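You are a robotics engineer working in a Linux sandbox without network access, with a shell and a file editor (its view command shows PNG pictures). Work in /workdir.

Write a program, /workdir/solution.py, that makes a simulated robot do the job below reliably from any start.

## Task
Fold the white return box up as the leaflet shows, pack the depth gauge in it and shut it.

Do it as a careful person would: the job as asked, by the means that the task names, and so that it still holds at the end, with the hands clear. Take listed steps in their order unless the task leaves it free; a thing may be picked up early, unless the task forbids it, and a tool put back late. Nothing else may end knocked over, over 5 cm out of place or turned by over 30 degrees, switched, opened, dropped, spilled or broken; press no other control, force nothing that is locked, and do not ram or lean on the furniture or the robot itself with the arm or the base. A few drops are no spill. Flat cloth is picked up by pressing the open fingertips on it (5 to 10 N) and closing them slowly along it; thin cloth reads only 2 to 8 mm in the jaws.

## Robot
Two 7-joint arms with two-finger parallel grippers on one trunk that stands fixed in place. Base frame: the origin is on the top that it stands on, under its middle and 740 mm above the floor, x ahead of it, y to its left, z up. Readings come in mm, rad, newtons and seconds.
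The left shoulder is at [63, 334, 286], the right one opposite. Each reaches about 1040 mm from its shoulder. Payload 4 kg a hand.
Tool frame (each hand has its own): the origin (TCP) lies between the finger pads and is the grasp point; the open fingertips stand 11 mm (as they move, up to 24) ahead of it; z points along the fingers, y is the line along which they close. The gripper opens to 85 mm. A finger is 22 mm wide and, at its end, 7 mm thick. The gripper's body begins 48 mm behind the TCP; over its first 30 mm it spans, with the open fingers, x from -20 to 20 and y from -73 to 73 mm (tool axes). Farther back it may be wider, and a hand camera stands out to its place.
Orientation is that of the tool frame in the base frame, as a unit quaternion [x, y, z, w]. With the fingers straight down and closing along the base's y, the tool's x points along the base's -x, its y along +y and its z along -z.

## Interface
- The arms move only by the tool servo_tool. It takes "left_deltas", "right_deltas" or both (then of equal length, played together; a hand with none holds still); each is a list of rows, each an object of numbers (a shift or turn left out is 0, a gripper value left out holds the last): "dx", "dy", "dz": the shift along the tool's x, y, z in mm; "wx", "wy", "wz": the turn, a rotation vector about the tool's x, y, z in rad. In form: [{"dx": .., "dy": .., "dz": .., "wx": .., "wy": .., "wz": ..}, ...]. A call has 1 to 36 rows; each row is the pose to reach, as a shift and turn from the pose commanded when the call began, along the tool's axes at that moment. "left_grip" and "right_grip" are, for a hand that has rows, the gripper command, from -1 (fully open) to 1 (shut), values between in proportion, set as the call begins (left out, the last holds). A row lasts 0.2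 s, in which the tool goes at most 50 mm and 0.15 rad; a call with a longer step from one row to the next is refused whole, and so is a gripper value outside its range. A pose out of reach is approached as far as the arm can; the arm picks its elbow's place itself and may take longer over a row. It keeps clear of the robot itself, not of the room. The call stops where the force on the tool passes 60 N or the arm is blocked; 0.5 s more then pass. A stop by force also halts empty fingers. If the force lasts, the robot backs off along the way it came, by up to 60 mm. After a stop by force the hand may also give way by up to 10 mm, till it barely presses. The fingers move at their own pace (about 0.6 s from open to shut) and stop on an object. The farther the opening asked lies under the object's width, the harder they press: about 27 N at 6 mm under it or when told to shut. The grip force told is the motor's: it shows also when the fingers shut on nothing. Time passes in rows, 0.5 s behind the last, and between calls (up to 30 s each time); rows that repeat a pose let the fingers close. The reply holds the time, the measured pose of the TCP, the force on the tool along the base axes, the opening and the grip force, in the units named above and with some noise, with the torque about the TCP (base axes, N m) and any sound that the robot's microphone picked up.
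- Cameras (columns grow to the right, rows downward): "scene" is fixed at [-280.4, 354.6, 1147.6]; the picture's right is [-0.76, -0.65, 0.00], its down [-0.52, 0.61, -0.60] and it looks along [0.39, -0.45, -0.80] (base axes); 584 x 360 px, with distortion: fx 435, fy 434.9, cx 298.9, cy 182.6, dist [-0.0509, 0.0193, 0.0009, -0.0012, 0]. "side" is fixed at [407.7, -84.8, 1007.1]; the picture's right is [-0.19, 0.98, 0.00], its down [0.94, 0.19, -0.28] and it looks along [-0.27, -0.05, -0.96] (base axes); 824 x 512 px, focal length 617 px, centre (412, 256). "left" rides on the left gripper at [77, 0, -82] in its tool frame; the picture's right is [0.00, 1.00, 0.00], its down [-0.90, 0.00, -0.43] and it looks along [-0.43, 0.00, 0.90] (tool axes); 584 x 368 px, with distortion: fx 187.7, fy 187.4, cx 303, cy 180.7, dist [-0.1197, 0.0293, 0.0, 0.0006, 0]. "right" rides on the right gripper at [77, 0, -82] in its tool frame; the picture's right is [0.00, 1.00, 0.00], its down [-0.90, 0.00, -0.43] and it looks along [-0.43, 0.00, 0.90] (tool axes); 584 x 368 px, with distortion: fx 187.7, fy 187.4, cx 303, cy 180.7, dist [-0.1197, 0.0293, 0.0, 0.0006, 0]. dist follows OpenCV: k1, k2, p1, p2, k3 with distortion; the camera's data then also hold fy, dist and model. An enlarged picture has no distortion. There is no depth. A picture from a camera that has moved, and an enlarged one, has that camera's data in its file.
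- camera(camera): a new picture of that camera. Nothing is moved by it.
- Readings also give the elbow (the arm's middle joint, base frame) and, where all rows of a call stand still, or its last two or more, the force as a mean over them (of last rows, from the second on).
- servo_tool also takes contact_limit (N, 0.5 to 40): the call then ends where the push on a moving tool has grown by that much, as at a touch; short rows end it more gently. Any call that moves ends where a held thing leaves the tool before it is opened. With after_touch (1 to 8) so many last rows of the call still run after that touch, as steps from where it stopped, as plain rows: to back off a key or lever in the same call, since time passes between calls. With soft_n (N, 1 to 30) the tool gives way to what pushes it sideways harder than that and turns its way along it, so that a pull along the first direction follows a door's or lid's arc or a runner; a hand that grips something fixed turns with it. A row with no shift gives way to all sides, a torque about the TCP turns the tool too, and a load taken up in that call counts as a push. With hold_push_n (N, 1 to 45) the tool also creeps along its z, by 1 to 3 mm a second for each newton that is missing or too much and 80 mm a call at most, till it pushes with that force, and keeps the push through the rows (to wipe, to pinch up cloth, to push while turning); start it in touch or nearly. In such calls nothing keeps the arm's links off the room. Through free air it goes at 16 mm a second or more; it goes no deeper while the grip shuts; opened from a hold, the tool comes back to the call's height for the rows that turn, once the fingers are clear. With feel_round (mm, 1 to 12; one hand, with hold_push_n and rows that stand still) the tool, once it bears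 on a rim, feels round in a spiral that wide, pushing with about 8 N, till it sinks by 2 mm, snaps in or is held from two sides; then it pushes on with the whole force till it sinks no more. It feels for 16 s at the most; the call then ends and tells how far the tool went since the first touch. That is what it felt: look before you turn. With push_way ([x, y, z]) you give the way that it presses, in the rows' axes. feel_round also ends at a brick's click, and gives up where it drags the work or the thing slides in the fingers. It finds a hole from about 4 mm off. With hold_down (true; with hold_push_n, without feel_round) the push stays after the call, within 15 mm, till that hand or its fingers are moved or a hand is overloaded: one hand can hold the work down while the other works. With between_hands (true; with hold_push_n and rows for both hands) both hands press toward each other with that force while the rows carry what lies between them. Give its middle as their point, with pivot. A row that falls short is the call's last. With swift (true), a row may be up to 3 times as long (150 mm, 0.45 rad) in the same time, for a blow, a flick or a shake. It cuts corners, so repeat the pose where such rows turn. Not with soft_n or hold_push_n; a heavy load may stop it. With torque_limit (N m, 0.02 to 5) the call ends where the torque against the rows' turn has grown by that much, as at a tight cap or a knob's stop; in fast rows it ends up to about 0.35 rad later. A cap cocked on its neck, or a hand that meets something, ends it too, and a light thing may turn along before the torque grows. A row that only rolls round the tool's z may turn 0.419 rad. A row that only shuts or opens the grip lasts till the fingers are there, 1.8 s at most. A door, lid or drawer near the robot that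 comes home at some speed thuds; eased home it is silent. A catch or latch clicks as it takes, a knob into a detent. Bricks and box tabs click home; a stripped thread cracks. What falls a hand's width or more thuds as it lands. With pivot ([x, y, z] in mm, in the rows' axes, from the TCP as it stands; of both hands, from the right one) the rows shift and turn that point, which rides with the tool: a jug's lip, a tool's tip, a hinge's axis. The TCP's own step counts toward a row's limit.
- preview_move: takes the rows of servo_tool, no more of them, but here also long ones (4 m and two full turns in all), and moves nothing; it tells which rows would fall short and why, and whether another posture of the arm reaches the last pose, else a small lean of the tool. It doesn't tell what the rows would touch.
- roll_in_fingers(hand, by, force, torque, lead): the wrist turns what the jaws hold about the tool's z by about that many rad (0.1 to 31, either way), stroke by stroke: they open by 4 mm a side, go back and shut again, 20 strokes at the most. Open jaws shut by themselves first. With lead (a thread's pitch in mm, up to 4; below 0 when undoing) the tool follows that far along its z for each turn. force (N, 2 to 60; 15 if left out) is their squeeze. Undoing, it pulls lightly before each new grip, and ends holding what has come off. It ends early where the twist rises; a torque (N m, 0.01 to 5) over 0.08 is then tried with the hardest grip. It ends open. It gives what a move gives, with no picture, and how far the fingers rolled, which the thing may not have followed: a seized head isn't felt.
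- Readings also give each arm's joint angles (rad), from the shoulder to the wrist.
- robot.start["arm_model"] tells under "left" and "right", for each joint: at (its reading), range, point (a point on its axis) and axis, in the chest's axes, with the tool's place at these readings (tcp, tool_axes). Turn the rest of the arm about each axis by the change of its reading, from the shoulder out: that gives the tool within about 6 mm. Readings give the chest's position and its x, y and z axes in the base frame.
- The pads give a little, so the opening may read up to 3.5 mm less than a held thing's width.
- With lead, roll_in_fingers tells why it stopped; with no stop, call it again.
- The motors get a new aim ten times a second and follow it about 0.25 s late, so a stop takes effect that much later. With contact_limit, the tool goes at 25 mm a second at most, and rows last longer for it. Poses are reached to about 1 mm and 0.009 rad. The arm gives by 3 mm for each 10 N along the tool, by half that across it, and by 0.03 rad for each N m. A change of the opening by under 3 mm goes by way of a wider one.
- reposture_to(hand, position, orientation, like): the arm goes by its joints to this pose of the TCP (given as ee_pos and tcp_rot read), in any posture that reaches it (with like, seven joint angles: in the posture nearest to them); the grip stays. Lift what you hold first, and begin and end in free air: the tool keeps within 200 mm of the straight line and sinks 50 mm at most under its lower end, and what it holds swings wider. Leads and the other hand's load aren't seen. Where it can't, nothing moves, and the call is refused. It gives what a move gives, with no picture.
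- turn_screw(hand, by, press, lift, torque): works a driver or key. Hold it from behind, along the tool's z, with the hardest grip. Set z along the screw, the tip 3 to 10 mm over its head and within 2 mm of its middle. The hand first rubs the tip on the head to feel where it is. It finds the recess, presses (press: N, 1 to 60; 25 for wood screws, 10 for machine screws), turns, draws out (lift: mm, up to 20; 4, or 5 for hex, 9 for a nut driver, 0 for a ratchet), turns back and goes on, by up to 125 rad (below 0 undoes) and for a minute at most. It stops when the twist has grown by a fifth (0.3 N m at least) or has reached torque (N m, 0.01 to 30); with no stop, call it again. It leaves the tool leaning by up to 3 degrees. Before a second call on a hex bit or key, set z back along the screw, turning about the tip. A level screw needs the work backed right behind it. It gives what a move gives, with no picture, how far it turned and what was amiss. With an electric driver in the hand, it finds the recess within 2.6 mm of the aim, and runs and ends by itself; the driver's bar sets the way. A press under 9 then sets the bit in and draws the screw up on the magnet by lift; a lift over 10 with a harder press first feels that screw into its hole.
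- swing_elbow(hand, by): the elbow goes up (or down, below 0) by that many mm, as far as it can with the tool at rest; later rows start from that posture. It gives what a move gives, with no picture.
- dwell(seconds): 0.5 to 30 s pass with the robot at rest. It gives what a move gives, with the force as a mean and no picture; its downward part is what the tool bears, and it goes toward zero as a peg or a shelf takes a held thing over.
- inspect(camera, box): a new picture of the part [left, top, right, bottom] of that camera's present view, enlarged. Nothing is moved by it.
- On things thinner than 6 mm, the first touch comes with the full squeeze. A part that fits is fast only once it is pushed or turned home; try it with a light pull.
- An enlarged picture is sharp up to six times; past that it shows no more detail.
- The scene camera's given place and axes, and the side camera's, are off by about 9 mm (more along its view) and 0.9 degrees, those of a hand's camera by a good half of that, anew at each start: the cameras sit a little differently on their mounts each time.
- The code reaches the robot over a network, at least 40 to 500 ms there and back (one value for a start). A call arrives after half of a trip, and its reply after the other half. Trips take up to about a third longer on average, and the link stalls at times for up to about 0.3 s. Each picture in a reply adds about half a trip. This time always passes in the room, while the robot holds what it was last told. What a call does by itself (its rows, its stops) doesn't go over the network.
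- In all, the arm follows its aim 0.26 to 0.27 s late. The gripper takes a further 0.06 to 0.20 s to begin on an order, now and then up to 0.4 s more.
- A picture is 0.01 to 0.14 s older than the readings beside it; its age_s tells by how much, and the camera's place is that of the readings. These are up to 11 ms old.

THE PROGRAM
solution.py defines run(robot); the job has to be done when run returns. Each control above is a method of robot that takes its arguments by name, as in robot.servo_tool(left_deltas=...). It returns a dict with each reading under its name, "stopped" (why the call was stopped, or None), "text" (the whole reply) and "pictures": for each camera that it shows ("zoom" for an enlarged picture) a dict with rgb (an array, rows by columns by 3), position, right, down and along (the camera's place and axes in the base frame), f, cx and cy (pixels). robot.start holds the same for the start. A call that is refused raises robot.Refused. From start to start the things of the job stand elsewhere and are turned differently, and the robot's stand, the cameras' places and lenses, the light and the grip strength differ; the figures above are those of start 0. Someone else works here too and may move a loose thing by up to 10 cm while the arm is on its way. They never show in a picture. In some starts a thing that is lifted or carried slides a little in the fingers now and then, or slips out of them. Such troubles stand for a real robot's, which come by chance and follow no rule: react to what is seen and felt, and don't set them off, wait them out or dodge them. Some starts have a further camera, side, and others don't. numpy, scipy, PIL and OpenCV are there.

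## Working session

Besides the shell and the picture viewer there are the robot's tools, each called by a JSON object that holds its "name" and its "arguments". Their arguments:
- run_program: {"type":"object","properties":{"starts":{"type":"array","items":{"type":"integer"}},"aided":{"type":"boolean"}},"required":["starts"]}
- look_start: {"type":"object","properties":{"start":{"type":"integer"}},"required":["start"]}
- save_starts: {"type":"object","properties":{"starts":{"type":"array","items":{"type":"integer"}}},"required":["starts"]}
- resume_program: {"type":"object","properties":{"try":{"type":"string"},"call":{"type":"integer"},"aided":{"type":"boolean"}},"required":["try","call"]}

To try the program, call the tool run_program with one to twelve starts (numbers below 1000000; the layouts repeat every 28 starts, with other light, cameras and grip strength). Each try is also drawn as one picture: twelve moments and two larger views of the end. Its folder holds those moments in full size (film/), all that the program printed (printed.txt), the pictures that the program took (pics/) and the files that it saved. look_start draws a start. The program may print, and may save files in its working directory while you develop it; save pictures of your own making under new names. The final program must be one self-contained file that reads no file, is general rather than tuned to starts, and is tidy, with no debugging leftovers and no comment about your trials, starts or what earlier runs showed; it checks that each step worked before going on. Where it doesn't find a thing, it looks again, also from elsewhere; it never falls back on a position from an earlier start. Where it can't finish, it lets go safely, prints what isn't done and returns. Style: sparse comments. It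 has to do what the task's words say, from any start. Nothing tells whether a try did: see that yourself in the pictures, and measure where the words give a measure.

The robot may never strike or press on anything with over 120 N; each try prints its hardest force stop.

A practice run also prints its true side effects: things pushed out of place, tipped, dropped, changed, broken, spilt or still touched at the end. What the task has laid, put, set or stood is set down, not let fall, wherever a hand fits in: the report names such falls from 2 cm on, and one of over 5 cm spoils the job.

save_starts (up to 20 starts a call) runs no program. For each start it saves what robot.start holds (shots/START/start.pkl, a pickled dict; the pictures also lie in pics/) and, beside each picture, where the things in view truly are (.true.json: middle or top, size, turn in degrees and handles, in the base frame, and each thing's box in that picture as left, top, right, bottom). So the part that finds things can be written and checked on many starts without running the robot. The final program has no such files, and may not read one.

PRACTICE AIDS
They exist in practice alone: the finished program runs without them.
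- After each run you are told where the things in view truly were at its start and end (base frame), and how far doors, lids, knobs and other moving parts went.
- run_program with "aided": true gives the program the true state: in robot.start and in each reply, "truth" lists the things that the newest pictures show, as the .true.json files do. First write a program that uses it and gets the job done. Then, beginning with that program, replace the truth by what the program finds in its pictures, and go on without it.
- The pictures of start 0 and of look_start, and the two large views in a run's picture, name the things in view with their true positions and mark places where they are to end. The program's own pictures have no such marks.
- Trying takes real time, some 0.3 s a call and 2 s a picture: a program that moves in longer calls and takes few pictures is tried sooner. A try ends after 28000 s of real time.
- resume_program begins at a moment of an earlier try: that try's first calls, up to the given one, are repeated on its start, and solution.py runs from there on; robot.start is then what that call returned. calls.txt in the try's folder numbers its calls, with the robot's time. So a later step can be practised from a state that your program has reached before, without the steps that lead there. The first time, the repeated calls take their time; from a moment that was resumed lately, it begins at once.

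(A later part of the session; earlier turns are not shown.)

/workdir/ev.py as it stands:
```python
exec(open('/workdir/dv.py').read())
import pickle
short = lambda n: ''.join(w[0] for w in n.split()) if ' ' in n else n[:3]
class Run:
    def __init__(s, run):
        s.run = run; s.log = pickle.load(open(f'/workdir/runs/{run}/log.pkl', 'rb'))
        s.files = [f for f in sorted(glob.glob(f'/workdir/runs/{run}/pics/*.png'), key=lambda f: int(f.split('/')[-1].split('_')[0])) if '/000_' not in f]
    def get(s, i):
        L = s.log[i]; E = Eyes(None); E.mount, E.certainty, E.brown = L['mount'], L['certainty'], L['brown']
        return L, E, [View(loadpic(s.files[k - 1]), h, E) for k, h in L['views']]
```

```bash
cd /workdir && cat src/f_job.py src/z_debug.py
```

```text
# ---------------------------------------------------------------- the job

class Job:
    def __init__(self, robot):
        self.robot, self.arms = robot, Arms(robot)
        self.eyes = Eyes(self.arms)
        self.card = self.eyes.card
        self.place = self.gauge = self.planner = self.views = None
        self.folds, self.packed, self.calibrated = {}, False, False

    # ---- moving in the box frame

    def at(self, pose):
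        return place_pose(self.place, pose)

    def local(self, h):
        return box_pose(self.place, self.arms.aim[h])

    def angle(self, hinge):
        return self.folds.get(hinge, 0)

    def rim(self):
        return self.card.outline(self.place, self.folds)

    def push(self, h):
        return rot_z(self.place[2]).T @ self.arms.force(h)

    def go(self, h, poses, opening=None, **options):
        self.go_both({h: poses}, grip=None if opening is None else {h: opening}, **options)

    def go_both(self, paths, **options):
        self.arms.move({h: [*map(self.at, poses)] for h, poses in paths.items()}, **options)

    def lower(self, h, pose):
        """Come down on the pose from above, slowly at the end."""
        start, near = self.local(h), raised(pose, 30)
        self.go(h, [above(pose, max(start[0][2], near[0][2])), near])
        self.go(h, [pose], step=8, hold=2)
        self.arms.settle(h)

    def press(self, h, pose, force):
        self.lower(h, raised(pose, 9))
        self.go(h, [raised(pose, -6)], step=4, hold=2)
        if self.push(h)[2] < 2:
            raise Setback('the hand found nothing to press on')
        for _ in range(3):
            self.go(h, [(self.local(h)[0] + 0.35 * (self.push(h) - vec(0, 0, force)), pose[1])], step=4, hold=2)
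            if self.push(h)[2] > 0.8 * force:
                break

    def travel(self, goals, grip=None, then=None):
        arms = self.arms
        arms.opening.update(grip or {})
        for attempt in range(3):
            try:
                for leg in self.planner.routes(goals, then or {}):
                    arms.move(leg, hold=2)
                    arms.settle(*leg)
                    for h in leg:
                        arms.lift_elbow(h)
            except Setback:
                for h in HANDS:
                    arms.lift_elbow(h)
            twisted = attempt < 2 and any(map(arms.twisted, HANDS))
            astray = [h for h, (p, R) in goals.items()
                      if norm(arms.aim[h][0] - p) + 100 * norm(rot_log(arms.aim[h][1].T @ R)) > 25]
            clear = attempt or all(arms.apart({**arms.aim, h: stacked(poses)}).min() > 0
                                   for h, poses in (then or {}).items())
            if clear and not astray and not twisted:
                return
            if attempt or twisted:
                self.home()
        for h in astray:
            arms.bar(h, goals[h])
        raise Setback('the hands could not get there')

    def home(self):
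        """Bring both arms up to their plain postures."""
        arms = self.arms
        for z, reach in ((315, 900), (380, 480)):
            ups = {}
            for h, (p, R) in arms.aim.items():
                S = arms.shoulder[h]
                ups[h] = [(vec(*(S + (p - S) * min(1, reach / norm((p - S)[:2])))[:2], max(z, p[2])), R)]
            with suppress(Setback):
                arms.move(ups)

        def clearance(h):
            way = stacked(arms.swing(h, arms.aim[h], REST[h], 12))
            return np.minimum(arms.apart({**arms.aim, h: way}), 40).sum()

        for h in 2 * sorted(HANDS, key=clearance, reverse=True):
            with suppress(Setback):
                if norm(arms.aim[h][0] - REST[h][0]) > 10 or arms.twisted(h):
                    arms.straighten(h, REST[h])

    def rise(self):
        """Low hands go up together, so that they cannot hook on each other."""
        for _ in range(3):
            low = {h: pose for h, pose in self.arms.aim.items() if pose[0][2] < HOVER - 30}
            if not low:
                return
            lift = HOVER - min(p[2] for p, _ in low.values())
            with suppress(Setback):
                self.arms.move({h: [raised(pose, lift)] for h, pose in low.items()}, step=30, hold=2)
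                self.arms.settle(*low)

    # ---- looking

    def survey(self):
        """Raise the hands, then find the table, the blank and the gauge."""
        arms, views = self.arms, []
        self.home()
        for x, heading in ((410, 0), (290, -90), (350, 70), (330, -40)):
            goals = {h: (vec(x, 220 * k, 390), tool(heading * k)) for h, k in OUTWARD.items()}
            arms.move({h: arms.swing(h, arms.aim[h], goals[h], 8) for h in HANDS}, hold=2)
            arms.settle(*HANDS)
            views += [self.eyes.look(h) for h in HANDS]
            if len(views) < 4:
                continue
            scene = self.eyes.look('scene')
            place, score = self.eyes.search(views, vec(350, 0, 0), {}, 450, range(0, 360, 5), cell=6)
            self.gauge, likeness = find_gauge(views + [scene], (300, 0), 760, 4, range(0, 360, 12))
            if score > 0.3 and likeness > 0.65:
                self.place = self.eyes.refine(views, place, {}, learn=True).place
                covered = np.r_[self.card.shadow(self.place, {}), ground(self.gauge, (48, 48), 8).reshape(-1, 3)]
                self.planner = Planner(arms, self.card, Table(views, scene, covered, arms.feet))
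                return
        raise GiveUp('the blank and the gauge were not both found')

    def viewpoints(self, h, target, z=HOVER):
        """Poses above the target with room for the hand, in the order of their roll."""
        out = bearing(target[:2] - self.arms.shoulder[h][:2])
        poses = [(vec(*target[:2], z), tool(out + roll)) for roll in range(-140, 141, 20)]
        return [p for p in poses if self.planner.room(h, p) > 5]

    def calibrate(self):
        """Views of the flat blank with the wrists rolled far round tell how the cameras sit on the hands."""
        views = []
        for h in HANDS:
            poses = self.viewpoints(h, self.at((vec(0, 30, 0), np.eye(3)))[0])
            for k in sorted({0, len(poses) // 2, len(poses) - 1}) if poses else ():
                self.travel({h: poses[k]}, {h: 85})
                views.append(self.eyes.look(h))
        if self.eyes.bare(views, self.place, self.folds) < 0.06:
            self.place = self.eyes.refine(views, self.place, self.folds, learn=True).place
            self.calibrated = True

    def sight(self, usual, finished, half, turns):
        """Fit the box to new pictures from both hands, if it shows clearly in them."""
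        self.views = [self.eyes.look(h) for h in HANDS]
        fit = self.eyes.locate(self.views, self.place, self.folds, usual, finished, half, turns)
        clear = (fit.matches >= 40 and fit.share > 0.18 and self.eyes.bare(self.views, fit.place, fit.folds) < 0.1
                 and self.planner.table.clearance(fit.place * (1, 1, 0)) > 20)
        if clear:
            self.place, self.folds = fit.place, fit.folds
        return clear

    def glance(self):
        """Follow small shifts of the box while the hands are at it."""
        seen = self.sight({}, True, 40, range(-15, 16, 3))
        if not seen and self.eyes.bare(self.views, self.place, self.folds) > 0.15:
            raise Setback('the box is not where it was')

    def look(self, usual=None, finished=True):
        """Find the box and the gauge again and measure the hinges in usual; tells whether a hand moved for it."""
        nearer = sorted(HANDS, key=lambda h: norm(self.arms.shoulder[h][:2] - self.place[:2]))
        for retry in range(5):
            poses = self.viewpoints(nearer[retry % 2], self.place, 300) if retry > 1 else []
            if poses:
                with suppress(Setback):
                    self.travel({nearer[retry % 2]: poses[len(poses) * (retry - 1) // 4]})
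            if self.sight(usual or {}, finished, *((250, range(-180, 180, 4)) if retry else (130, range(-42, 43, 3)))):
                break
        else:
            raise GiveUp('the box was lost from sight')
        if not self.packed:
            self.spot_gauge(self.views, 180)
        return retry > 1

    def approach(self, goals, grip, then=None):
        """Bring the hands over the box; gives how far it is from where it was expected."""
        before = self.place
        self.travel(goals, grip, then)
        if self.look():
            self.travel(goals, grip, then)
        return norm(offset(self.place, before))

    # ---- the gauge

    def gauge_gap(self, points):
        return 1e3 if self.packed else norm(points[..., :2] - self.gauge[:2]).min() - norm(GAUGE[:2]) / 2

    def free_gauge(self):
        """Slide the box away from a gauge that lies too near its walls for the fingers."""
        rim, away = self.rim(), (self.place - self.gauge) * (1, 1, 0)
        fingers = place_points(self.gauge, vec((0, 45, 0), (0, -45, 0)))
        if norm(away) > 75 and norm(rim[rim[:, 2] > 8, None, :2] - fingers[:, :2]).min(initial=99) < 28:
            self.slide(*self.planner.hop(self.place, self.folds, self.place + np.outer((30, 50, 70), unit(away))))
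            raise Setback('the gauge lay too near the box')

    def spot_gauge(self, views, half):
        gauge, likeness = find_gauge(views, self.gauge, half, 3 if half < 250 else 4, range(0, 360, 10))
        if likeness > 0.7:
            self.gauge = gauge
        return likeness > 0.7

    def pick_gauge(self, h, place, lean):
        """Come down over the gauge in stages, looking at each, and grip its long sides; gives the grasp's place."""
        arms = self.arms
        for z, half in ((HOVER, 200), (110, 80)):
            arms.move({h: [gauge_pose(place, z, lean)]}, hold=2)
            arms.settle(h)
            view, before = self.eyes.look(h), self.gauge
            rough, likeness = find_gauge([view], before, half, 3, range(0, 360, 10))
            if likeness < 0.6:
                self.rise()
                self.seek_gauge()
                raise Setback('the gauge was not where it had been')
            self.gauge = find_gauge([view], rough, 76, 1, rough[2] + np.arange(-8, 9, 2))[0]
            shift = offset(self.gauge, before)
            if norm(shift[:2]) > 30 or abs(shift[2]) > 20:
                raise Setback('the gauge has been moved')
            place = place + shift
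        grasp = gauge_pose(place, GRASP_Z, lean)
        arms.move({h: [raised(grasp, 30)]}, step=15, hold=1)
        arms.move({h: [grasp]}, step=5, hold=1, contact_limit=8)
        arms.move({h: [grasp]}, grip={h: 42}, hold=4)
        return place

    def carry_gauge(self, ends, boxed=False):
        """Take the gauge to one of the ends; where that fails, it is set down at the last clear spot on the way."""
        self.free_gauge()
        arms, (h, lean, track) = self.arms, self.planner.carry(self.gauge, self.rim(), ends)
        pose = lambda row, z=None: gauge_pose(row, z or row[3], lean)
        over_floor = box_pose(self.place, pose(track[-1]))
        self.travel({h: pose(track[0], HOVER)}, {h: 80}, then={h: [*map(pose, track), pose(track[-1], HOVER)]})
        track[0, :3] = self.pick_gauge(h, track[0, :3], lean)
        twist = self.gauge[2] - track[0, 2]
        clear = [k for k, row in enumerate(track[:-1])
                 if not k or row[3] == CARRY_Z and self.planner.table.inside(row) > 50]
        stops = sorted({*clear[::10], clear[-1], len(track) - 1})

        def bear(poses, step):
            if not self.holds_gauge(h):
                raise Setback('the gauge is not in the fingers')
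            try:
                arms.move({h: poses}, step=step, turn=.1, hold=2, laden=True)
            finally:
                self.gauge = vec(*arms.aim[h][0][:2], twist + bearing(arms.aim[h][1][:, 0]))

        back, rest_z = [], GRASP_Z
        try:
            bear([pose(track[0])], 10)
            for a, b in zip(stops, stops[1:]):
                if a:
                    back = []
                    bear([pose(track[a], GRASP_Z + 7)], 5)
                    if arms.force(h)[2] > 0:
                        raise Setback('the gauge has slid in the fingers and touches the table')
                back = track[a:b + 1]
                if boxed and b == stops[-1]:
                    self.glance()
                    miss = self.at(over_floor)[0][:2] - track[b, :2]
                    track[a:, :2] += np.linspace(0, 3, b + 1 - a).clip(0, 1)[:, None] * miss
                bear([*map(pose, track[a:b + 1])], 25)
            if boxed:
                self.glance()
                if norm(self.at(over_floor)[0] - arms.aim[h][0]) > 25:
                    raise Setback('the box has been pushed away')
                bear([self.at(over_floor)], 10)
            back, rest_z = [], GRASP_Z + CARD * boxed
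        finally:
            if len(back) and self.holds_gauge(h):
                try:
                    bear([*map(pose, back[norm(back[:, :2] - self.gauge[:2]).argmin()::-1])], 25)
                except Setback:
                    self.rise()
                    with suppress(Setback):
                        arms.straighten(h, pose(back[0], HOVER))
                    self.gauge = vec(*back[0, :2], twist + back[0, 2])
            self.set_down(h, rest_z + abs(lean) / 7)

    def holds_gauge(self, h):
        return abs(self.arms.gap(h) - GAUGE[1]) < 6

    def set_down(self, h, z):
        """Open the hand, having lowered what it still holds until that touches."""
        arms = self.arms
        if self.holds_gauge(h):
            with suppress(Setback):
                arms.move({h: [raised(arms.aim[h], z - arms.aim[h][0][2])]}, step=4, hold=1, contact_limit=8)
        arms.move({h: [arms.aim[h]]}, grip={h: 66}, hold=3)
        self.rise()

    def seek_gauge(self):
        for h, shift in itertools.product(HANDS, (0, 1, 2)):
            poses = self.viewpoints(h, self.gauge + (self.place - self.gauge) * shift / 2, 300)
            if poses:
                with suppress(Setback):
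                    self.travel({h: poses[len(poses) * (shift + 1) // 4]}, {h: 85})
                if self.spot_gauge([self.eyes.look(h)], 500):
                    return
        raise GiveUp('the gauge was lost from sight')

    # ---- the box

    def slide(self, h, handle, line):
        """Move the box along the line, unless it or the gauge turns out to have been moved."""
        opening = 36 if walls(self.folds) else 85
        change, swept = line[-1] - line[0], [place_pose(p, handle) for p in line]
        if self.approach({h: above(self.at(handle), HOVER)}, {h: opening}, {h: swept + [above(swept[-1], HOVER)]}) > 20:
            return
        passing = place_points(line, self.card.outline(vec(0, 0, 0), self.folds))
        if self.gauge_gap(passing) < min(0, self.gauge_gap(self.rim()) - 8):
            return
        try:
            if walls(self.folds):
                self.lower(h, handle)
                self.go(h, [handle], 0, hold=3)
            else:
                self.press(h, handle, 18)
            held, line = self.local(h), self.place + np.linspace(0, 1, 16)[:, None] * change
            self.arms.move({h: [place_pose(p, held) for p in line[1:]]}, step=16, turn=.1, hold=2, contact_limit=30)
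            self.place = line[-1]
        finally:
            self.arms.move({h: [self.arms.aim[h]]}, grip={h: opening}, hold=2)
            self.rise()
        self.look()
        followed = norm(offset(self.place, line[0])) > 0.45 * norm(change)
        self.planner.slipped = [] if followed else self.planner.slipped + [handle[0]]

    def arrange(self, steps):
        """Get the box to where both hands can do the first step, with the gauge out of the way."""
        step, goal, hops = steps[0], None, 0
        for _ in range(16):
            for later in steps if goal is None else ():
                later.adapt(self)
            room, choice = self.planner.step_room(self.place[None], step)
            h, stance = step.choices[choice[0]]
            there = goal is not None and norm(offset(self.planner.grid[goal], self.place) * (1, 1, 3)) < 8
            stay = room[0] > (12 if hops else 4) or there or hops > 3 and room[0] > 0 or self.angle('back') > 70
            if stay:
                places = self.place[None]
            else:
                goal = goal or self.planner.goal(self.place, steps)
                places = self.planner.box_course(self.place, self.folds, goal)
                *grip, line = self.planner.hop(self.place, self.folds, places)
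                places = np.r_[line, places]
            needed = np.r_[self.card.outline(vec(0, 0, 0), self.folds), [p for p, _ in stance.work + stance.hold]]
            if not (stay and isinstance(step, Pack)) and self.gauge_gap(place_points(places, needed)) < 25:
                self.carry_gauge(self.planner.parking(self.gauge, places))
                self.look()
                goal = None if isinstance(step, Pack) else goal
            elif not stay:
                self.slide(*grip, line)
                hops += 1
            elif not self.calibrated and not any(self.folds.values()):
                self.calibrate()
                self.look()
            else:
                return h, stance
        raise Setback('the box could not be brought to a good place')

    def prepare(self, steps):
        """Bring the hands over the box and hold it down; gives the working hand and its way to work."""
        step = steps[0]
        h, stance = self.arrange(steps)
        g = OTHER[h]
        if stance.hold:
            hovers = {h: above(self.at(stance.work[0]), HOVER), g: above(self.at(stance.hold[0]), HOVER)}
            if self.approach(hovers, {h: step.opening, g: 0}) > 12:
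                raise Setback('the box has been moved')
        if step.force:
            self.press(g, stance.hold[0], step.force)
            self.glance()
        return h, stance.way

    def reorder(self, steps):
        """Of a left step and its right twin, take first the one that suits the box's place."""
        if len(steps) > 1 and steps[0].name.replace('left', 'right') == steps[1].name:
            left, right = (self.planner.step_room(self.place[None], step)[0][0] for step in steps[:2])
            if left < min(right, 12):
                before, steps[:2] = steps[0].before, steps[1::-1]
                chain(steps, before)

    def do(self, steps):
        step = steps[0]
        for attempt in range(9):
            begun = finished = False
            try:
                h, way = self.prepare(steps)
                begun = True
                step.act(self, h, way)
                finished = True
            except Setback as why:
                print(f'{step.name}: {why}')
            self.let_go()
            if begun:
                self.folds.update({hinge: step.before.get(hinge, 0) for hinge in step.usual})
            self.look(step.usual if begun else None, finished)
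            if begun and step.done(self):
                self.folds.update(step.usual)
                return
            if attempt:
                step.failed_at.append(self.place)
        raise GiveUp(f'{step.name} did not work')

    def let_go(self):
        for h in HANDS:
            if 2 < self.arms.gap(h) < 30:
                with suppress(Setback):
                    self.arms.move({h: [self.arms.aim[h]]}, grip={h: 36}, hold=3)
        self.rise()


def run(robot):
    job, steps = Job(robot), leaflet()
    try:
        job.survey()
        while steps:
            job.reorder(steps)
            job.do(steps)
            steps.pop(0)
        print('The box is folded, packed and shut.')
    except (GiveUp, Setback, robot.Refused) as why:
        job.let_go()
        print(f'Stopped: {why}. Not done: {", ".join(step.name for step in steps)}.')


# ---- development only
import time, pickle, traceback
np.set_printoptions(precision=1, suppress=True, linewidth=220)
NAMES = {'front wall': 'front', 'wall top': 'top', 'inner wall': 'inner', 'back wall': 'back', 'lid flap': 'flap', 'left lid wing': 'left wing', 'right lid wing': 'right wing'}
TRUTH, LOG, COUNT, MOVES, CALL0 = {}, [], [0], [], 0
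short = lambda n: ''.join(w[0] for w in n.split()) if ' ' in n else n[:3]
STEPS = leaflet()
I = lambda v: ','.join('%.0f' % x for x in v)
import builtins
def dbg(*a):
    with open('dbg.txt', 'a') as f: builtins.print(*a, file=f)
def print(*a):
    dbg('!!', *a); builtins.print(*a)
def _wrap(cls, name):
    def deco(f):
        old = getattr(cls, name); setattr(cls, name, lambda self, *a, **k: f(old, self, *a, **k))
    return deco
@_wrap(Arms, 'note')
def _(old, self, r):
    t = r.get('truth')
    for x in (t['things'] if isinstance(t, dict) else t or []):
        n = x['name'].replace('white return box', '').strip(); TRUTH[NAMES.get(n, n)] = dict(x, t=self.state['time'])
    MOVES.append(dict({k: v for k, v in r.items() if k not in ('pictures', 'truth', 'text')}, by=[f.name for f in traceback.extract_stack()[:-1] if f.name not in ('_', '<lambda>', 'move', 'go', 'go_both')][-4:]))
    if r.get('heard'): dbg('   heard', r['heard'])
    if r.get('stopped') and not ('left the tool' in r['stopped'] and MOVES[-1]['by'][-1] != 'bear') and 'set_down' not in MOVES[-1]['by']: dbg('   stop', r['stopped'][11:90].split('; the comm')[0], *[I(vec(*r[h + '_contact_force'])) for h in HANDS], *MOVES[-1]['by'][-2:])
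    if 'out of reach' in r.get('text', ''): dbg('   REACH', [l[:260] for l in r['text'].split('\n') if 'out of reach' in l])
    return old(self, r)
@_wrap(Eyes, 'look')
def _(old, self, h):
    v = old(self, h); COUNT[0] += 1; v.index = COUNT[0]; return v
def true_state():
    if '' not in TRUTH: return None, {}
    return vec(*TRUTH['']['centre'][:2], TRUTH['']['yaw']), {k: v['now'] for k, v in TRUTH.items() if 'now' in v}
@_wrap(Job, 'sight')
def _(old, self, usual, finished, half, turns):
    before = self.place.copy(), dict(self.folds); near = half < 100
    ok = old(self, usual, finished, half, turns); tp, tf = true_state(); views = self.views
    LOG.append(dict(views=[(v.index, v.hand) for v in views], before=before, usual=usual, finished=finished, half=half, turns=turns, near=near, ok=ok, place=self.place, folds=dict(self.folds), truth=(tp, tf), gauge=TRUTH.get('depth gauge'),
                    mount=dict(self.eyes.mount), certainty=self.eyes.certainty, brown=dict(self.eyes.brown), time=self.arms.state['time'], poses={h: self.arms.pose(h) for h in HANDS}, gaps={h: self.arms.gap(h) for h in HANDS}))
    pickle.dump(LOG, open('log.pkl', 'wb')); pickle.dump(MOVES, open('moves.pkl', 'wb'))
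    if tp is None:
        if usual or not ok: dbg('  L%d' % (len(LOG) - 1), '' if ok else 'FAILED', *['%s %.0f' % (short(n), self.angle(n)) for n in usual if usual[n] > 0])
        return ok
    e = wrap(self.place - tp); bad = ['%s %.0f/%.0f' % (short(n), self.angle(n), a) for n, a in tf.items() if abs(self.angle(n) - a) > 19 or usual.get(n, 0) > 0]
    if usual or not ok or abs(e).max() > 3.2 or bad: dbg('  L%d%s' % (len(LOG) - 1, 'n' * near), '' if ok else 'FAILED', e if abs(e).max() > 1.5 else '', *bad, 'tilt %d' % TRUTH['']['tilt'] if TRUTH['']['tilt'] else '')
    if CHEAT:
        self.folds.update({n: a for n, a in tf.items() if abs(self.angle(n) - a) > 6})
        if abs(e).max() > 2.5: self.place = tp
        return True
    return ok
@_wrap(Job, 'arrange')
def _(old, self, steps):
    h, st = old(self, steps); r, k = self.planner.step_room(self.place[None], steps[0])
    dbg('%d %s t%.0f %s %s%d r%.0f' % (len(STEPS) - len(steps), steps[0].name.upper().replace('CREASE OF THE ', ''), self.arms.state['time'], I(self.place), h[0], k[0], r[0])); return h, st
@_wrap(Job, 'slide')
def _(old, self, *course):
    a = self.place; old(self, *course); SLID.append(1); dbg('  >', I(self.place), 'off', I(wrap(self.place - HOP[0][-1])) if norm(wrap(self.place - HOP[0][-1])) > 6 else '')
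    if len(SLID) > 60: raise GiveUp('dev abort')
SLID, HOP = [], [0]
@_wrap(Planner, 'hop')
def _(old, self, *a):
    r = old(self, *a); HOP[0] = r[2]; return r
@_wrap(Job, 'carry_gauge')
def _(old, self, e, **k):
    a = self.gauge; old(self, e, **k); dbg('  gauge', I(a), '->', I(self.gauge))
@_wrap(Job, 'calibrate')
def _(old, self):
    old(self)
    if not self.calibrated: dbg('  not calibrated')
@_wrap(Job, 'prepare')
def _(old, self, steps):
    TRIES.append(steps[0].name)
    if TRIES.count(steps[0].name) > 5 or len(TRIES) - len(set(TRIES)) > 10 or self.arms.state['time'] > 2400: raise GiveUp('dev abort')
    return old(self, steps)
TRIES = []
@_wrap(Arms, 'lift_elbow')
def _(old, self, h):
    d = lambda: norm(self.balls(h, *self.pose(h))[0][12] - self.state[h + '_elbow'])
    a, t = d(), self.state['time']; old(self, h)
    if d() > 80: dbg('   elbow', h[0], '%.0f -> %.0f %.1fs' % (a, d(), self.state['time'] - t))
    ELB.append((a, d(), self.state['time'] - t))
ELB = []
@_wrap(Job, 'do')
def _(old, self, steps):
    pickle.dump(dict(LOG[-1] if LOG else {}, table=self.planner.table.__dict__, gauge_place=self.gauge, call=CALL0 + len(MOVES), place=self.place, folds=self.folds, start={k: self.robot.start[k] for k in ('arm_model', 'chest position')}), open('state_%02d.pkl' % (len(STEPS) - len(steps)), 'wb'))
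    old(self, steps)
_run = run
def run(robot):
    t = time.time()
    try: _run(robot)
    except Exception: print(traceback.format_exc()[-900:])
    pickle.dump(MOVES, open('moves.pkl', 'wb'))
    e = np.array([x for x in ELB if x[2] > 0] or [(0, 0, 0)]); dbg('real %.0f cpu %.0f elbows %d' % (time.time() - t, time.process_time(), len(e)), e.mean(0))
CHEAT = True
```

```bash
cd /workdir && cat src/a_base.py src/b_card.py
```

```text
"""Fold the white return box, pack the depth gauge in it and shut it.

Lengths are mm, angles degrees, forces N. The box frame has its origin under the middle of the
floor panel, X toward the right side and Y toward the lid.
"""
import itertools
import re
from collections import namedtuple
from contextlib import suppress

import cv2
import numpy as np
from numpy.lib.stride_tricks import sliding_window_view
from scipy import ndimage
from scipy.spatial.transform import Rotation

HANDS = ('left', 'right')
OTHER = {'left': 'right', 'right': 'left'}
OUTWARD = {'left': 1, 'right': -1}


class Setback(Exception):
    """A step did not work and may be tried again."""


class GiveUp(Exception):
    """The job cannot be finished."""


# ---------------------------------------------------------------- geometry

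def vec(*v):
    return np.array(v, float)


def norm(v):
    return np.sqrt(np.einsum('...i,...i->...', v, v))


def unit(v):
    return v / np.maximum(norm(v), 1e-9)[..., None]


def cs(deg):
    return np.cos(np.radians(deg)), np.sin(np.radians(deg))


def wrap(deg):
    return (deg + 180) % 360 - 180


def bearing(v):
    return np.degrees(np.arctan2(v[..., 1], v[..., 0]))


def rot(v):
    return Rotation.from_rotvec(v).as_matrix()


def rot_log(R):
    return Rotation.from_matrix(R).as_rotvec()


def rot_z(deg):
    c, s = cs(np.asarray(deg, float))
    o = np.zeros_like(c)
    return np.stack([c, -s, o, s, c, o, o, o, o + 1], -1).reshape(c.shape + (3, 3))


def tool(heading, lean=(0, 0)):
    """Fingers down, the camera toward heading, the hand leaning toward +x and +y by lean."""
    z = unit(vec(-np.tan(np.radians(lean[0])), -np.tan(np.radians(lean[1])), -1))
    x = vec(*cs(heading), 0)
    x = unit(x - z * (x @ z))
    return np.stack([x, np.cross(z, x), z], 1)


def finger_reach(opening):
    return 24.1 - 55 * (1 - np.sqrt(1 - ((opening / 2 - 5) / 57.15) ** 2))


def tip_at(point, R, tip=(0, 0, 24)):
    """The tool pose that puts that tip of the fingers on the point."""
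    return np.asarray(point, float) - R @ vec(*tip), R


def finger(point, heading, lean=(0, 0)):
    return tip_at(point, tool(heading, lean))


def raised(pose, dz):
    return pose[0] + vec(0, 0, dz), pose[1]


def above(pose, z):
    return raised(pose, max(0, z - pose[0][2]))


def stacked(poses):
    return np.array([p for p, _ in poses]), np.array([R for _, R in poses])


def offset(place, origin):
    """The shift and the shorter turn from one place (x, y, yaw) to another."""
    change = place - origin
    return np.where([False, False, True], wrap(change), change)


def place_points(place, points):
    return points @ np.swapaxes(rot_z(place[..., 2]), -1, -2) + (place * vec(1, 1, 0))[..., None, :]


def place_pose(place, pose):
    """A pose in the box frame, seen from the base; place may be an array of places."""
    B = rot_z(place[..., 2])
    return B @ pose[0] + place * vec(1, 1, 0), B @ pose[1]


def box_pose(place, pose):
    B = rot_z(place[2]).T
    return B @ (pose[0] - place * vec(1, 1, 0)), B @ pose[1]


# ---------------------------------------------------------------- arms

UPPER_ARM, FOREARM, WRIST = 420.8, 314.3, 309.5
HAND_BALLS = vec((0, 0, 5, 20), (0, 42, -45, 30), (0, -42, -45, 30), (0, 0, -100, 45), (77, 0, -90, 33),
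                 (-55, 0, -115, 28), (0, 0, -170, 45), (0, 0, -240, 45), (0, 0, -WRIST, 52))
ELBOW_PLAY = vec(*[0] * 9, 5, 12, 20, 25, 20, 12, 5, 0)
FOOT, MAST = 47, 22
FOOT_HEIGHTS = vec(110, 340, 340)


class Arms:
    def __init__(self, robot):
        self.robot = robot
        self.state = robot.start
        chest = vec(*robot.start['chest position'])
        self.shoulder = {}
        for h in HANDS:
            points = robot.start['arm_model'][h]['point']
            self.shoulder[h] = chest + vec(*points[0][:2], points[1][2])
        self.feet = vec((0, 0), *(s[:2] for s in self.shoulder.values()))
        self.aim = {h: self.pose(h) for h in HANDS}
        self.opening = {h: 85 for h in HANDS}
        self.barred = {h: [] for h in HANDS}
        self.heard = ''

    def note(self, reply):
        if 'left_ee_pos' in reply:
            self.state = reply
        return reply

    def pose(self, h):
        return vec(*self.state[h + '_ee_pos']), Rotation.from_quat(self.state[h + '_tcp_rot']).as_matrix()

    def force(self, h):
        return vec(*self.state.get(h + '_mean force', self.state[h + '_contact_force']))

    def gap(self, h):
        return self.state[h + '_opening']

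    def deltas(self, h, poses):
        p0, R0 = self.aim[h]
        return [dict(zip(('dx', 'dy', 'dz', 'wx', 'wy', 'wz'), map(float, (*R0.T @ (p - p0), *rot_log(R0.T @ R)))))
                for p, R in poses]

    def move(self, paths, step=45, turn=0.14, hold=0, grip=None, laden=False, **options):
        """Play the hands' lists of poses together; raises Setback where they are stopped or fall short."""
        count = max(map(len, paths.values()))
        paths = {h: [self.aim[h]] + p + p[-1:] * (count - len(p)) for h, p in paths.items()}
        rows = {h: [] for h in paths}
        for i in range(count):
            legs = {h: (p[i + 1][0] - p[i][0], rot_log(p[i][1].T @ p[i + 1][1])) for h, p in paths.items()}
            n = int(np.ceil(max(max(norm(d) / step, norm(w) / turn, 1e-3) for d, w in legs.values())))
            for h, (d, w) in legs.items():
                rows[h] += [(paths[h][i][0] + d * k / n, paths[h][i][1] @ rot(w * k / n)) for k in range(1, n + 1)]
        for h in rows:
            rows[h] += rows[h][-1:] * hold
        self.opening.update(grip or {})
        total = len(next(iter(rows.values())))
        for part in np.array_split(np.arange(total), -(-total // 36)):
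            args = dict(options)
            for h in rows:
                args[h + '_deltas'] = self.deltas(h, [rows[h][k] for k in part])
                args[h + '_grip'] = float(np.clip(1 - self.opening[h] / 42.5, -1, 1))
            reply = self.note(self.robot.servo_tool(**args))
            self.heard += reply.get('heard') or ''
            self.aim.update({h: rows[h][part[-1]] for h in rows})
            if reply['stopped'] or 'out of reach' in reply['text']:
                wanted, rest = dict(self.aim), re.search(r'row (\d+).*left the tool', reply['stopped'] or '')
                self.settle(*HANDS)
                for h in re.findall(r'(left|right) hand out of reach', reply['text']):
                    self.bar(h, self.aim[h])
                if laden or not rest:
                    raise Setback(reply['stopped'] or 'a pose was out of reach')
                # Card that slips from between the fingers ends a call too, and relaxes both arms.
                rest = {h: rows[h][part[0] + int(rest[1]):] or rows[h][-1:] for h in rows}
                return self.move({h: rest.get(h, [wanted[h]]) for h in HANDS}, step, turn, 2, **options)

    def bar(self, h, pose):
        self.barred[h].append(self.balls(h, *pose)[0][:9, :2])

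    def settle(self, *hands):
        """In free air, take the measured pose as the commanded one."""
        for h in hands:
            self.aim[h] = self.pose(h)

    def balls(self, h, p, R):
        """Spheres (centres, radii) that cover the hand and the arm, with the elbow up."""
        hand = p[..., None, :] + HAND_BALLS[:, :3] @ np.swapaxes(R, -1, -2)
        S, wrist = self.shoulder[h], hand[..., -1, :]
        span = np.clip(norm(wrist - S), 150, 730)[..., None]
        u = unit(wrist - S)
        along = (UPPER_ARM ** 2 - FOREARM ** 2 + span ** 2) / (2 * span)
        up = unit(vec(0, 0, 1) - u * u[..., 2:])
        elbow = S + u * along + up * np.sqrt(np.maximum(UPPER_ARM ** 2 - along ** 2, 0))
        links = [a + (b - a) * t for a, b in ((wrist, elbow), (elbow, S)) for t in (.25, .5, .75, 1)]
        return np.concatenate([hand, np.stack(links, -2)], -2), np.r_[HAND_BALLS[:, 3], [50] * 8]

    def drift(self, h):
        return self.balls(h, *self.pose(h))[0][12] - self.state[h + '_elbow']

    def twisted(self, h):
        """Whether the arm has left its plain posture, for which all reaches are worked out."""
        joints = self.state[h + '_joint angles']
        return norm(self.drift(h)) > 140 or abs(joints[2]) > 1.5 or abs(joints[4]) > 2.3

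    def lift_elbow(self, h):
        """The elbow drifts aside as the arm works; put it back on top."""
        drift = self.drift(h)
        if norm(drift) > 45 and drift[2] > 2:
            with suppress(self.robot.Refused):
                self.note(self.robot.swing_elbow(hand=h, by=float(drift[2] + 3)))
            self.settle(h)

    def roll(self, h, p, R):
        """The camera's heading round the tool, counted from the way the arm reaches out."""
        x, z = R[..., 0], R[..., 2]
        level = x - (z - vec(0, 0, 1)) * x[..., 2:] / (z[..., 2:] - 1)
        return wrap(bearing(level) - bearing(p - z * WRIST - self.shoulder[h]))

    def ease(self, h, p, R, centres, radii):
        """How far (about mm) a pose is from the arm's limits and the robot's own feet."""
        wrist, elbow = centres[..., 8, :], centres[..., 12, :]
        span = norm(wrist - self.shoulder[h])
        bend = np.degrees(np.arccos(np.clip(np.sum(unit(wrist - elbow) * R[..., 2], -1), -1, 1)))
        beside = norm(centres[..., :13, None, :2] - self.feet) - [0, *(25 * (g != h) for g in HANDS)]
        feet = np.maximum(beside - FOOT, centres[..., :13, None, 2] - FOOT_HEIGHTS).min(-1)
        pillars = np.minimum(feet, beside[..., 0] - MAST) - radii[:13] - 8
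        roll = abs(self.roll(h, p, R))
        return np.min([span - 252, 710 - span, 2.5 * (113 - bend), 1.5 * (172 - roll), pillars.min(-1)], 0)

    def apart(self, poses, skip=0):
        """The clearance between the two arms; skip leaves out so many spheres of both hands."""
        (a, ra), (b, rb) = (self.balls(h, *poses[h]) for h in HANDS)
        gaps = norm(a[..., :, None, :] - b[..., None, :, :]) - (ra + ELBOW_PLAY)[:, None] - rb - ELBOW_PLAY
        gaps[..., :skip, :skip] = 1e3
        return gaps.min((-1, -2))

    def swing(self, h, start, goal, count, bulge=0):
        """Poses along an arc round the shoulder that never rolls the wrist through its stop."""
        S, ends = self.shoulder[h], []
        for p, R in (start, goal):
            lean = np.cross(vec(0, 0, -1), R[:, 2])
            lean = unit(lean) * np.arcsin(min(1, norm(lean)))
            heading = bearing(rot(-lean) @ R[:, 0])
            out = bearing(p - R[:, 2] * WRIST - S)
            ends.append(vec(norm((p - S)[:2]), bearing(p - S), p[2], *lean[:2], out + wrap(heading - out)))
        poses = []
        for t in np.linspace(0, 1, count + 1)[1:]:
            r, a, z, lx, ly, heading = ends[0] + (ends[1] - ends[0]) * t
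            spot = S[:2] + (r + bulge * np.sin(np.pi * t)) * vec(*cs(a))
            poses.append((vec(*spot, z), rot(vec(lx, ly, 0)) @ tool(heading)))
        return poses

    def straighten(self, h, pose):
        """Take the pose in the plain posture with the elbow up."""
        side = -OUTWARD[h]
        out, roll = np.radians(bearing(pose[0] - self.shoulder[h])), np.radians(self.roll(h, *pose))
        try:
            self.note(self.robot.reposture_to(hand=h, position=pose[0].tolist(),
                                              like=[side * out, .2, 0, 1.5, 0, 1.4, side * roll],
                                              orientation=Rotation.from_matrix(pose[1]).as_quat().tolist()))
        except self.robot.Refused:
            self.move({h: self.swing(h, self.aim[h], pose, 8)}, hold=2)
        self.settle(h)


# ---------------------------------------------------------------- the card

CARD = 3.0
HALF_X, HALF_Y, WALL = 81.5, 61.5, 39.0
EAR_Y, TOP_Y, INNER_Y, INNER_END = 58.2, 100.5, 107.4, 145.5
LID_Y, FLAP_Y, WING_X, WING = 101.0, 213.7, 77.2, 30.5
BACK = LID_Y - HALF_Y
SIDES = {-1: 'left', 1: 'right'}
GAUGE = vec(92, 52, 19)
SQUARE = 96  # no hinge stays bent farther than this


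def panels():
    """name: (parent, outline when flat); the first edge of an outline is its hinge."""
    def across(*half):
        return [(-half[0][0], half[0][1]), *half, *[(-x, y) for x, y in half[:0:-1]]]

    table = {
        'floor': (None, across((HALF_X, -HALF_Y), (HALF_X, HALF_Y))),
        'front': ('floor', across((HALF_X, -HALF_Y), (HALF_X, -TOP_Y))),
        'top': ('front', across((79.5, -TOP_Y), (79.5, -INNER_Y))),
        'inner': ('top', across((79.5, -INNER_Y), (76, -INNER_END))),
        'back': ('floor', across((HALF_X, HALF_Y), (HALF_X, LID_Y))),
        'lid': ('back', across((WING_X, LID_Y), (WING_X, FLAP_Y))),
        'flap': ('lid', across((72.5, FLAP_Y), (61, 244.7))),
    }
    right = {
        'side': ('floor', [(HALF_X, -EAR_Y), (HALF_X, EAR_Y), (120.5, EAR_Y), (120.5, -EAR_Y)]),
        'front ear': ('side', [(84, -EAR_Y), (119, -EAR_Y), (119, -89), (108.7, -108.8), (84, -108.8)]),
        'back ear': ('side', [(84, EAR_Y), (119, EAR_Y), (119, 85), (108.7, 105.3), (84, 105.3)]),
        'wing': ('lid', [(WING_X, 107), (WING_X, 208), (107.7, 196.3), (107.7, 142.5), (100.5, 125), (88, 112)]),
    }
    for sx, side in SIDES.items():
        for name, (parent, outline) in right.items():
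            mirrored = [(sx * x, y) for x, y in outline]
            table[f'{side} {name}'] = f'{side} side' if parent == 'side' else parent, mirrored
    return {name: (parent, vec(*outline)) for name, (parent, outline) in table.items()}


class Card:
    """The blank as hinged slabs, with points along their rims to match with pictures."""

    def __init__(self):
        self.panels = panels()
        self.names = list(self.panels)
        self.slabs, self.axes, rim = [], [], []
        for i, (name, (parent, outline)) in enumerate(self.panels.items()):
            ends = np.roll(outline, -1, 0)
            ways = unit(ends - outline)
            out = ways[:, ::-1] * vec(1, -1)
            out *= np.sign(np.sum(out * (outline - outline.mean(0)), 1))[:, None]
            hinges = [o[:2] for n, (p, o) in self.panels.items() if p == name or (n == name and parent)]
            folded = [any(abs((h - a) @ o).max() < 0.1 for h in hinges) for a, o in zip(outline, out)]
            self.slabs.append((np.r_[np.c_[out, np.zeros(len(out))], [(0, 0, 1), (0, 0, -1)]],
                               np.r_[np.sum(out * outline, 1), CARD, 0], np.r_[folded, 1, 1]))
            self.axes.append(np.cross(vec(*-out[0], 0), vec(0, 0, 1)))
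            for a, b, way in zip(outline, ends, ways):
                count = int(norm(b - a) / 6)
                rim += [(i, *(a + (b - a) * (k + .5) / count), z, *way, 0) for k in range(count) for z in (0, CARD)]
        rim = vec(*rim)
        self.owner, self.rim, self.ways = rim[:, 0].astype(int), rim[:, 1:4], rim[:, 4:]

    def hanging_on(self, hinge):
        children = [name for name, (parent, _) in self.panels.items() if parent == hinge]
        return sum(map(self.hanging_on, children), [self.names.index(hinge)])

    def frames(self, place, folds):
        """Each panel's turn and shift from the flat blank to the base frame."""
        done = {None: (rot_z(place[2]), vec(*place[:2], 0))}
        for (name, (parent, outline)), axis in zip(self.panels.items(), self.axes):
            R, t = done[parent]
            Q, hinge = rot(axis * np.radians(folds.get(name, 0))), vec(*outline[0], CARD / 2)
            done[name] = R @ Q, t + R @ (hinge - Q @ hinge)
        return np.array([done[n][0] for n in self.names]), np.array([done[n][1] for n in self.names])

    def rim_points(self, frames, pick):
        R, t = (f[self.owner[pick]] for f in frames)
        return np.einsum('nij,nj->ni', R, self.rim[pick]) + t, np.einsum('nij,nj->ni', R, self.ways[pick])

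    def outline(self, place, folds):
        return self.rim_points(self.frames(place, folds), slice(None, None, 10))[0]

    def shadow(self, place, folds):
        """Points on the table under the card."""
        patch = ground(place, (280, 280), 8)
        return patch[np.isfinite(self.cast(self.frames(place, folds), vec(*place[:2], 5000), patch)[0])]

    def cast(self, frames, eye, targets):
        """Along rays from the eye: the share of the way to the first panel, and whether it is white there."""
        rays = np.ascontiguousarray((targets - eye).reshape(-1, 3).T, 'f4')
        depth, white = np.full(rays.shape[1], np.inf), np.zeros(rays.shape[1])
        for (normals, offsets, colour), R, t in zip(self.slabs, *frames):
            normals = normals @ R.T
            rate = normals.astype('f4') @ rays
            reach = (offsets + normals @ (t - eye)).astype('f4')[:, None] / np.where(rate == 0, 1e-9, rate)
            entries = np.where(rate < 0, reach, -np.inf)
            entry = entries.max(0)
            hit = (entry < np.where(rate >= 0, reach, np.inf).min(0)) & (entry > 0) & (entry < depth)
            depth[hit], white[hit] = entry[hit], colour[entries[:, hit].argmax(0)]
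        return depth.reshape(targets.shape[:-1]), white.reshape(targets.shape[:-1])
```

```bash
cd /workdir && cat t7.py mkres.py; ls dev runs | head -150 | tr '\n' ' '; ls runs/083_start195; cat runs/083_start195/dbg.txt
```

```text
"""python3 t7.py RUN: the working hand's trace in the inner-wall step"""
exec(open('/workdir/ev.py').read())
from scipy.spatial.transform import Rotation as Ro
R = Run(sys.argv[1]); M = pickle.load(open(f'runs/{R.run}/moves.pkl', 'rb'))
idx = [i for i, L in enumerate(R.log) if 'inner' in L['usual']]
from PIL import Image
ims = []
for n, i in enumerate(idx):
    A, B = R.log[i - 1], R.log[i]
    print('look', i, A['place'], B['place'], {k: round(float(B['folds'][k])) for k in ('front', 'top', 'inner')})
    ms = [(k, m) for k, m in enumerate(M) if 'time' in m and A['time'] < m['time'] <= B['time']]
    h = max(HANDS, key=lambda h: ms[0][1][h + '_opening'])
    if n < int(sys.argv[2]):
      for k, m in ms:
        p, Rm = box_pose(A['place'], (vec(*m[h + '_ee_pos']), Ro.from_quat(m[h + '_tcp_rot']).as_matrix()))
        print('  ', k + 1, m['by'][-1], *p.round(1), '|', *(rot_z(A['place'][2]).T @ vec(*m.get(h + '_mean force', m[h + '_contact_force']))).round().astype(int), '|', m[h + '_opening'], m[h + '_finger_force'], m.get('heard') or '', 'S' * bool(m['stopped']))
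    for j in ([i - 1, i] if n == 0 else [i]):
        L, E, V = R.get(j); row = []
        for v in V:
            c = v.project(place_points(L['place'], vec((0, -55, 20))))[0]
            row.append(cv2.resize(cv2.getRectSubPix(v.picture['rgb'], (200, 160), tuple(map(float, c))), None, fx=2, fy=2, interpolation=cv2.INTER_CUBIC))
        ims.append(np.concatenate(row))
Image.fromarray(np.concatenate(ims[:4], 1)).save('/tmp/t7.png')
"""python3 mkres.py RUN:STEP[,RUN:STEP...] [extra.py|-] [CHEAT]: solution.py that goes on from the start of that step; prints the calls to resume from."""
import sys, pickle, zlib, base64, glob, os, numpy as np
sys.path.insert(0, '/workdir'); import cam
extra = sys.argv[2] if len(sys.argv) > 2 and sys.argv[2] != '-' else None
def plain(x):
    if isinstance(x, np.ndarray): return ('nd', x.tolist())
    if isinstance(x, dict): return {a: plain(b) for a, b in x.items()}
    if isinstance(x, np.generic): return x.item()
    return x
keep = []
for item in sys.argv[1].split(','):
    run, k = item.split(':'); k = int(k)
    st = pickle.load(open(f'runs/{run}/state_{k:02d}.pkl', 'rb'))
    st['table'] = {a: b.astype('f2') if getattr(b, 'size', 0) > 1000 else b for a, b in st['table'].items()}
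    st['at'] = np.r_[st['poses']['left'][0], st['poses']['right'][0]]; st['k'] = k
    keep.append({a: plain(st[a]) for a in ('start', 'table', 'place', 'folds', 'mount', 'certainty', 'brown', 'gauge_place', 'gaps', 'at', 'k', 'call')})
    print('resume', run, 'call', st['call'])
src = ''.join(open(f).read() for f in sorted(glob.glob('src/[a-f]_*.py')) + ['src/z_debug.py'])
src += f'''
CHEAT = {sys.argv[3] if len(sys.argv) > 3 else False}
import zlib, base64
def _un(x):
    if isinstance(x, tuple) and x[0] == 'nd': return np.array(x[1])
    return {{a: _un(b) for a, b in x.items()}} if isinstance(x, dict) else x
STS = [_un(s) for s in pickle.loads(zlib.decompress(base64.b64decode({base64.b64encode(zlib.compress(pickle.dumps(keep)))!r})))]
LAST = 15
def _survey(self):
    e = self.eyes; e.mount, e.certainty, e.brown = ST['mount'], ST['certainty'], ST['brown']
    t = Table.__new__(Table); t.__dict__.update(ST['table']); self.planner = Planner(self.arms, self.card, t)
    self.place, self.folds, self.gauge, self.calibrated, self.packed = ST['place'], ST['folds'], ST['gauge_place'], True, FIRST > 12
    self.arms.opening = {{h: 0 if g < 3 else g for h, g in ST['gaps'].items()}}
    self.arms.note(self.robot.camera(camera='scene')); COUNT[0] += 1; self.look()
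    if TRUTH: self.place, self.folds = true_state()[0], {{**self.folds, **true_state()[1]}}
Job.survey = _survey
_do = Job.do
def _do2(self, steps):
    if FIRST <= 15 - len(steps) < LAST: _do(self, steps)
Job.do = _do2
_run2 = run
def run(robot):
    global ST, FIRST, CALL0
    ST = min(STS, key=lambda s: norm(s['at'] - np.r_[robot.start['left_ee_pos'], robot.start['right_ee_pos']])); FIRST, CALL0 = ST['k'], ST['call']
    robot.start.update({{a: b for a, b in ST['start'].items() if a not in robot.start}})
    _run2(robot)
'''
if extra: src += ''.join(open(f).read() for f in extra.split(','))
open('solution.py', 'w').write(src)
dev: d1.py d2.py e1.py e10.py e11.py e12.py e13.py e14.py e15.py e16.py e17.py e18.py e19.py e2.py e20.py e21.py e22.py e23.py e24.py e25.py e3.py e4.py e5.py e6.py e7.py e8.py e9.py lib0.py probe_hh.py x_roll.py  runs: 003_start6 003_start7 004_start8 005_start27 006_start27 007_start27 008_start27 009_start27 010_start27 011_start27 012_start27 013_start27 014_start27 015_start27 016_start27 017_start27 018_start27 019_start27 020_start27 021_start27 022_start27 023_start27 024_start27 025_start27 026_start27 027_start27 028_start27 029_start27 030_start27 031_start27 032_start27 033_start27 034_start27 035_start27 036_start27 037_start27 038_start27 039_start27 040_start27 041_start27 042_start27 043_start27 044_start27 045_start15 045_start2 046_start1 047_start15 047_start3 047_start6 048_start0 048_start14 048_start15 048_start16 048_start19 048_start2 048_start20 048_start22 048_start24 048_start6 048_start7 048_start8 049_start27 050_start2 050_start20 050_start24 051_start2 051_start20 051_start24 053_start2 054_start2 054_start20 054_start24 055_start20 056_start20 057_start20 058_start20 059_start20 060_start0 060_start16 060_start2 060_start20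 060_start24 060_start27 061_start2 062_start0 062_start16 062_start2 062_start20 062_start24 062_start27 063_start20 064_start20 065_start20 066_start27 067_start27 068_start20 069_start20 070_start20 071_start20 072_start0 072_start10 072_start12 072_start14 072_start15 072_start18 072_start22 072_start27 072_start3 072_start6 072_start7 072_start8 073_start10 074_start1 074_start11 074_start13 074_start16 074_start17 calls.txt
dbg.txt
film
film.png
log.pkl
moves.pkl
pics
printed.txt
solution.py
state_00.pkl
state_01.pkl
state_02.pkl
state_03.pkl
state_04.pkl
state_05.pkl
state_06.pkl
  > 237,-76,13 off -3,24,53
  gauge 241,246,30 -> 250,300,90
  > 240,-78,-23 off -0,2,17
  > 222,-78,-40 off 2,2,10
  > 219,-82,-48 off 
0 RIGHT SIDE t241 220,-82,-48 r3 r29
  L12  rs 81
1 LEFT SIDE t295 219,-81,-48 l0 r11
  L15  ls 84
  gauge 250,294,90 -> 250,-550,90
  > 261,100,-160 off 
2 LEFT EARS t428 261,100,-160 l1 r20
  L21  lfe 80 lbe 82
3 RIGHT EARS t472 261,98,-160 r4 r13
  L24  rfe 84 rbe 79
  > 261,-119,-170 off 
4 TOP t554 261,-119,-170 l1 r13
  L29  top 77
5 FRONT WALL t598 262,-122,-170 l1 r13
  L31 FAILED
  L32  fro 43 top 70
  > 262,-161,-169 off 
6 INNER WALL t671 262,-161,-169 l1 r29
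  L37  fro 53 top 61 inn 45
6 INNER WALL t718 261,-158,-169 l1 r27
  L40  fro 55 top 58 inn 53
  > 263,-219,-170 off 
6 INNER WALL t809 263,-219,-170 l1 r30
  L45  fro 52 top 65 inn 42
  gauge 253,-547,90 -> 250,-650,90
  > 263,-280,-180 off 
6 INNER WALL t923 263,-280,-180 l1 r27
  L51  fro 53 top 52 inn 54
  > 203,-218,-160 off 
6 INNER WALL t1012 203,-218,-160 l4 r29
  L56  fro 52 top 67 inn 33
!! Stopped: dev abort. Not done: inner wall, crease of the left wing, crease of the right wing, crease of the flap, lid off the table, back wall, depth gauge, wings, flap and lid.
real 803 cpu 86 elbows 12 [87.3 35.7  1.8]
```

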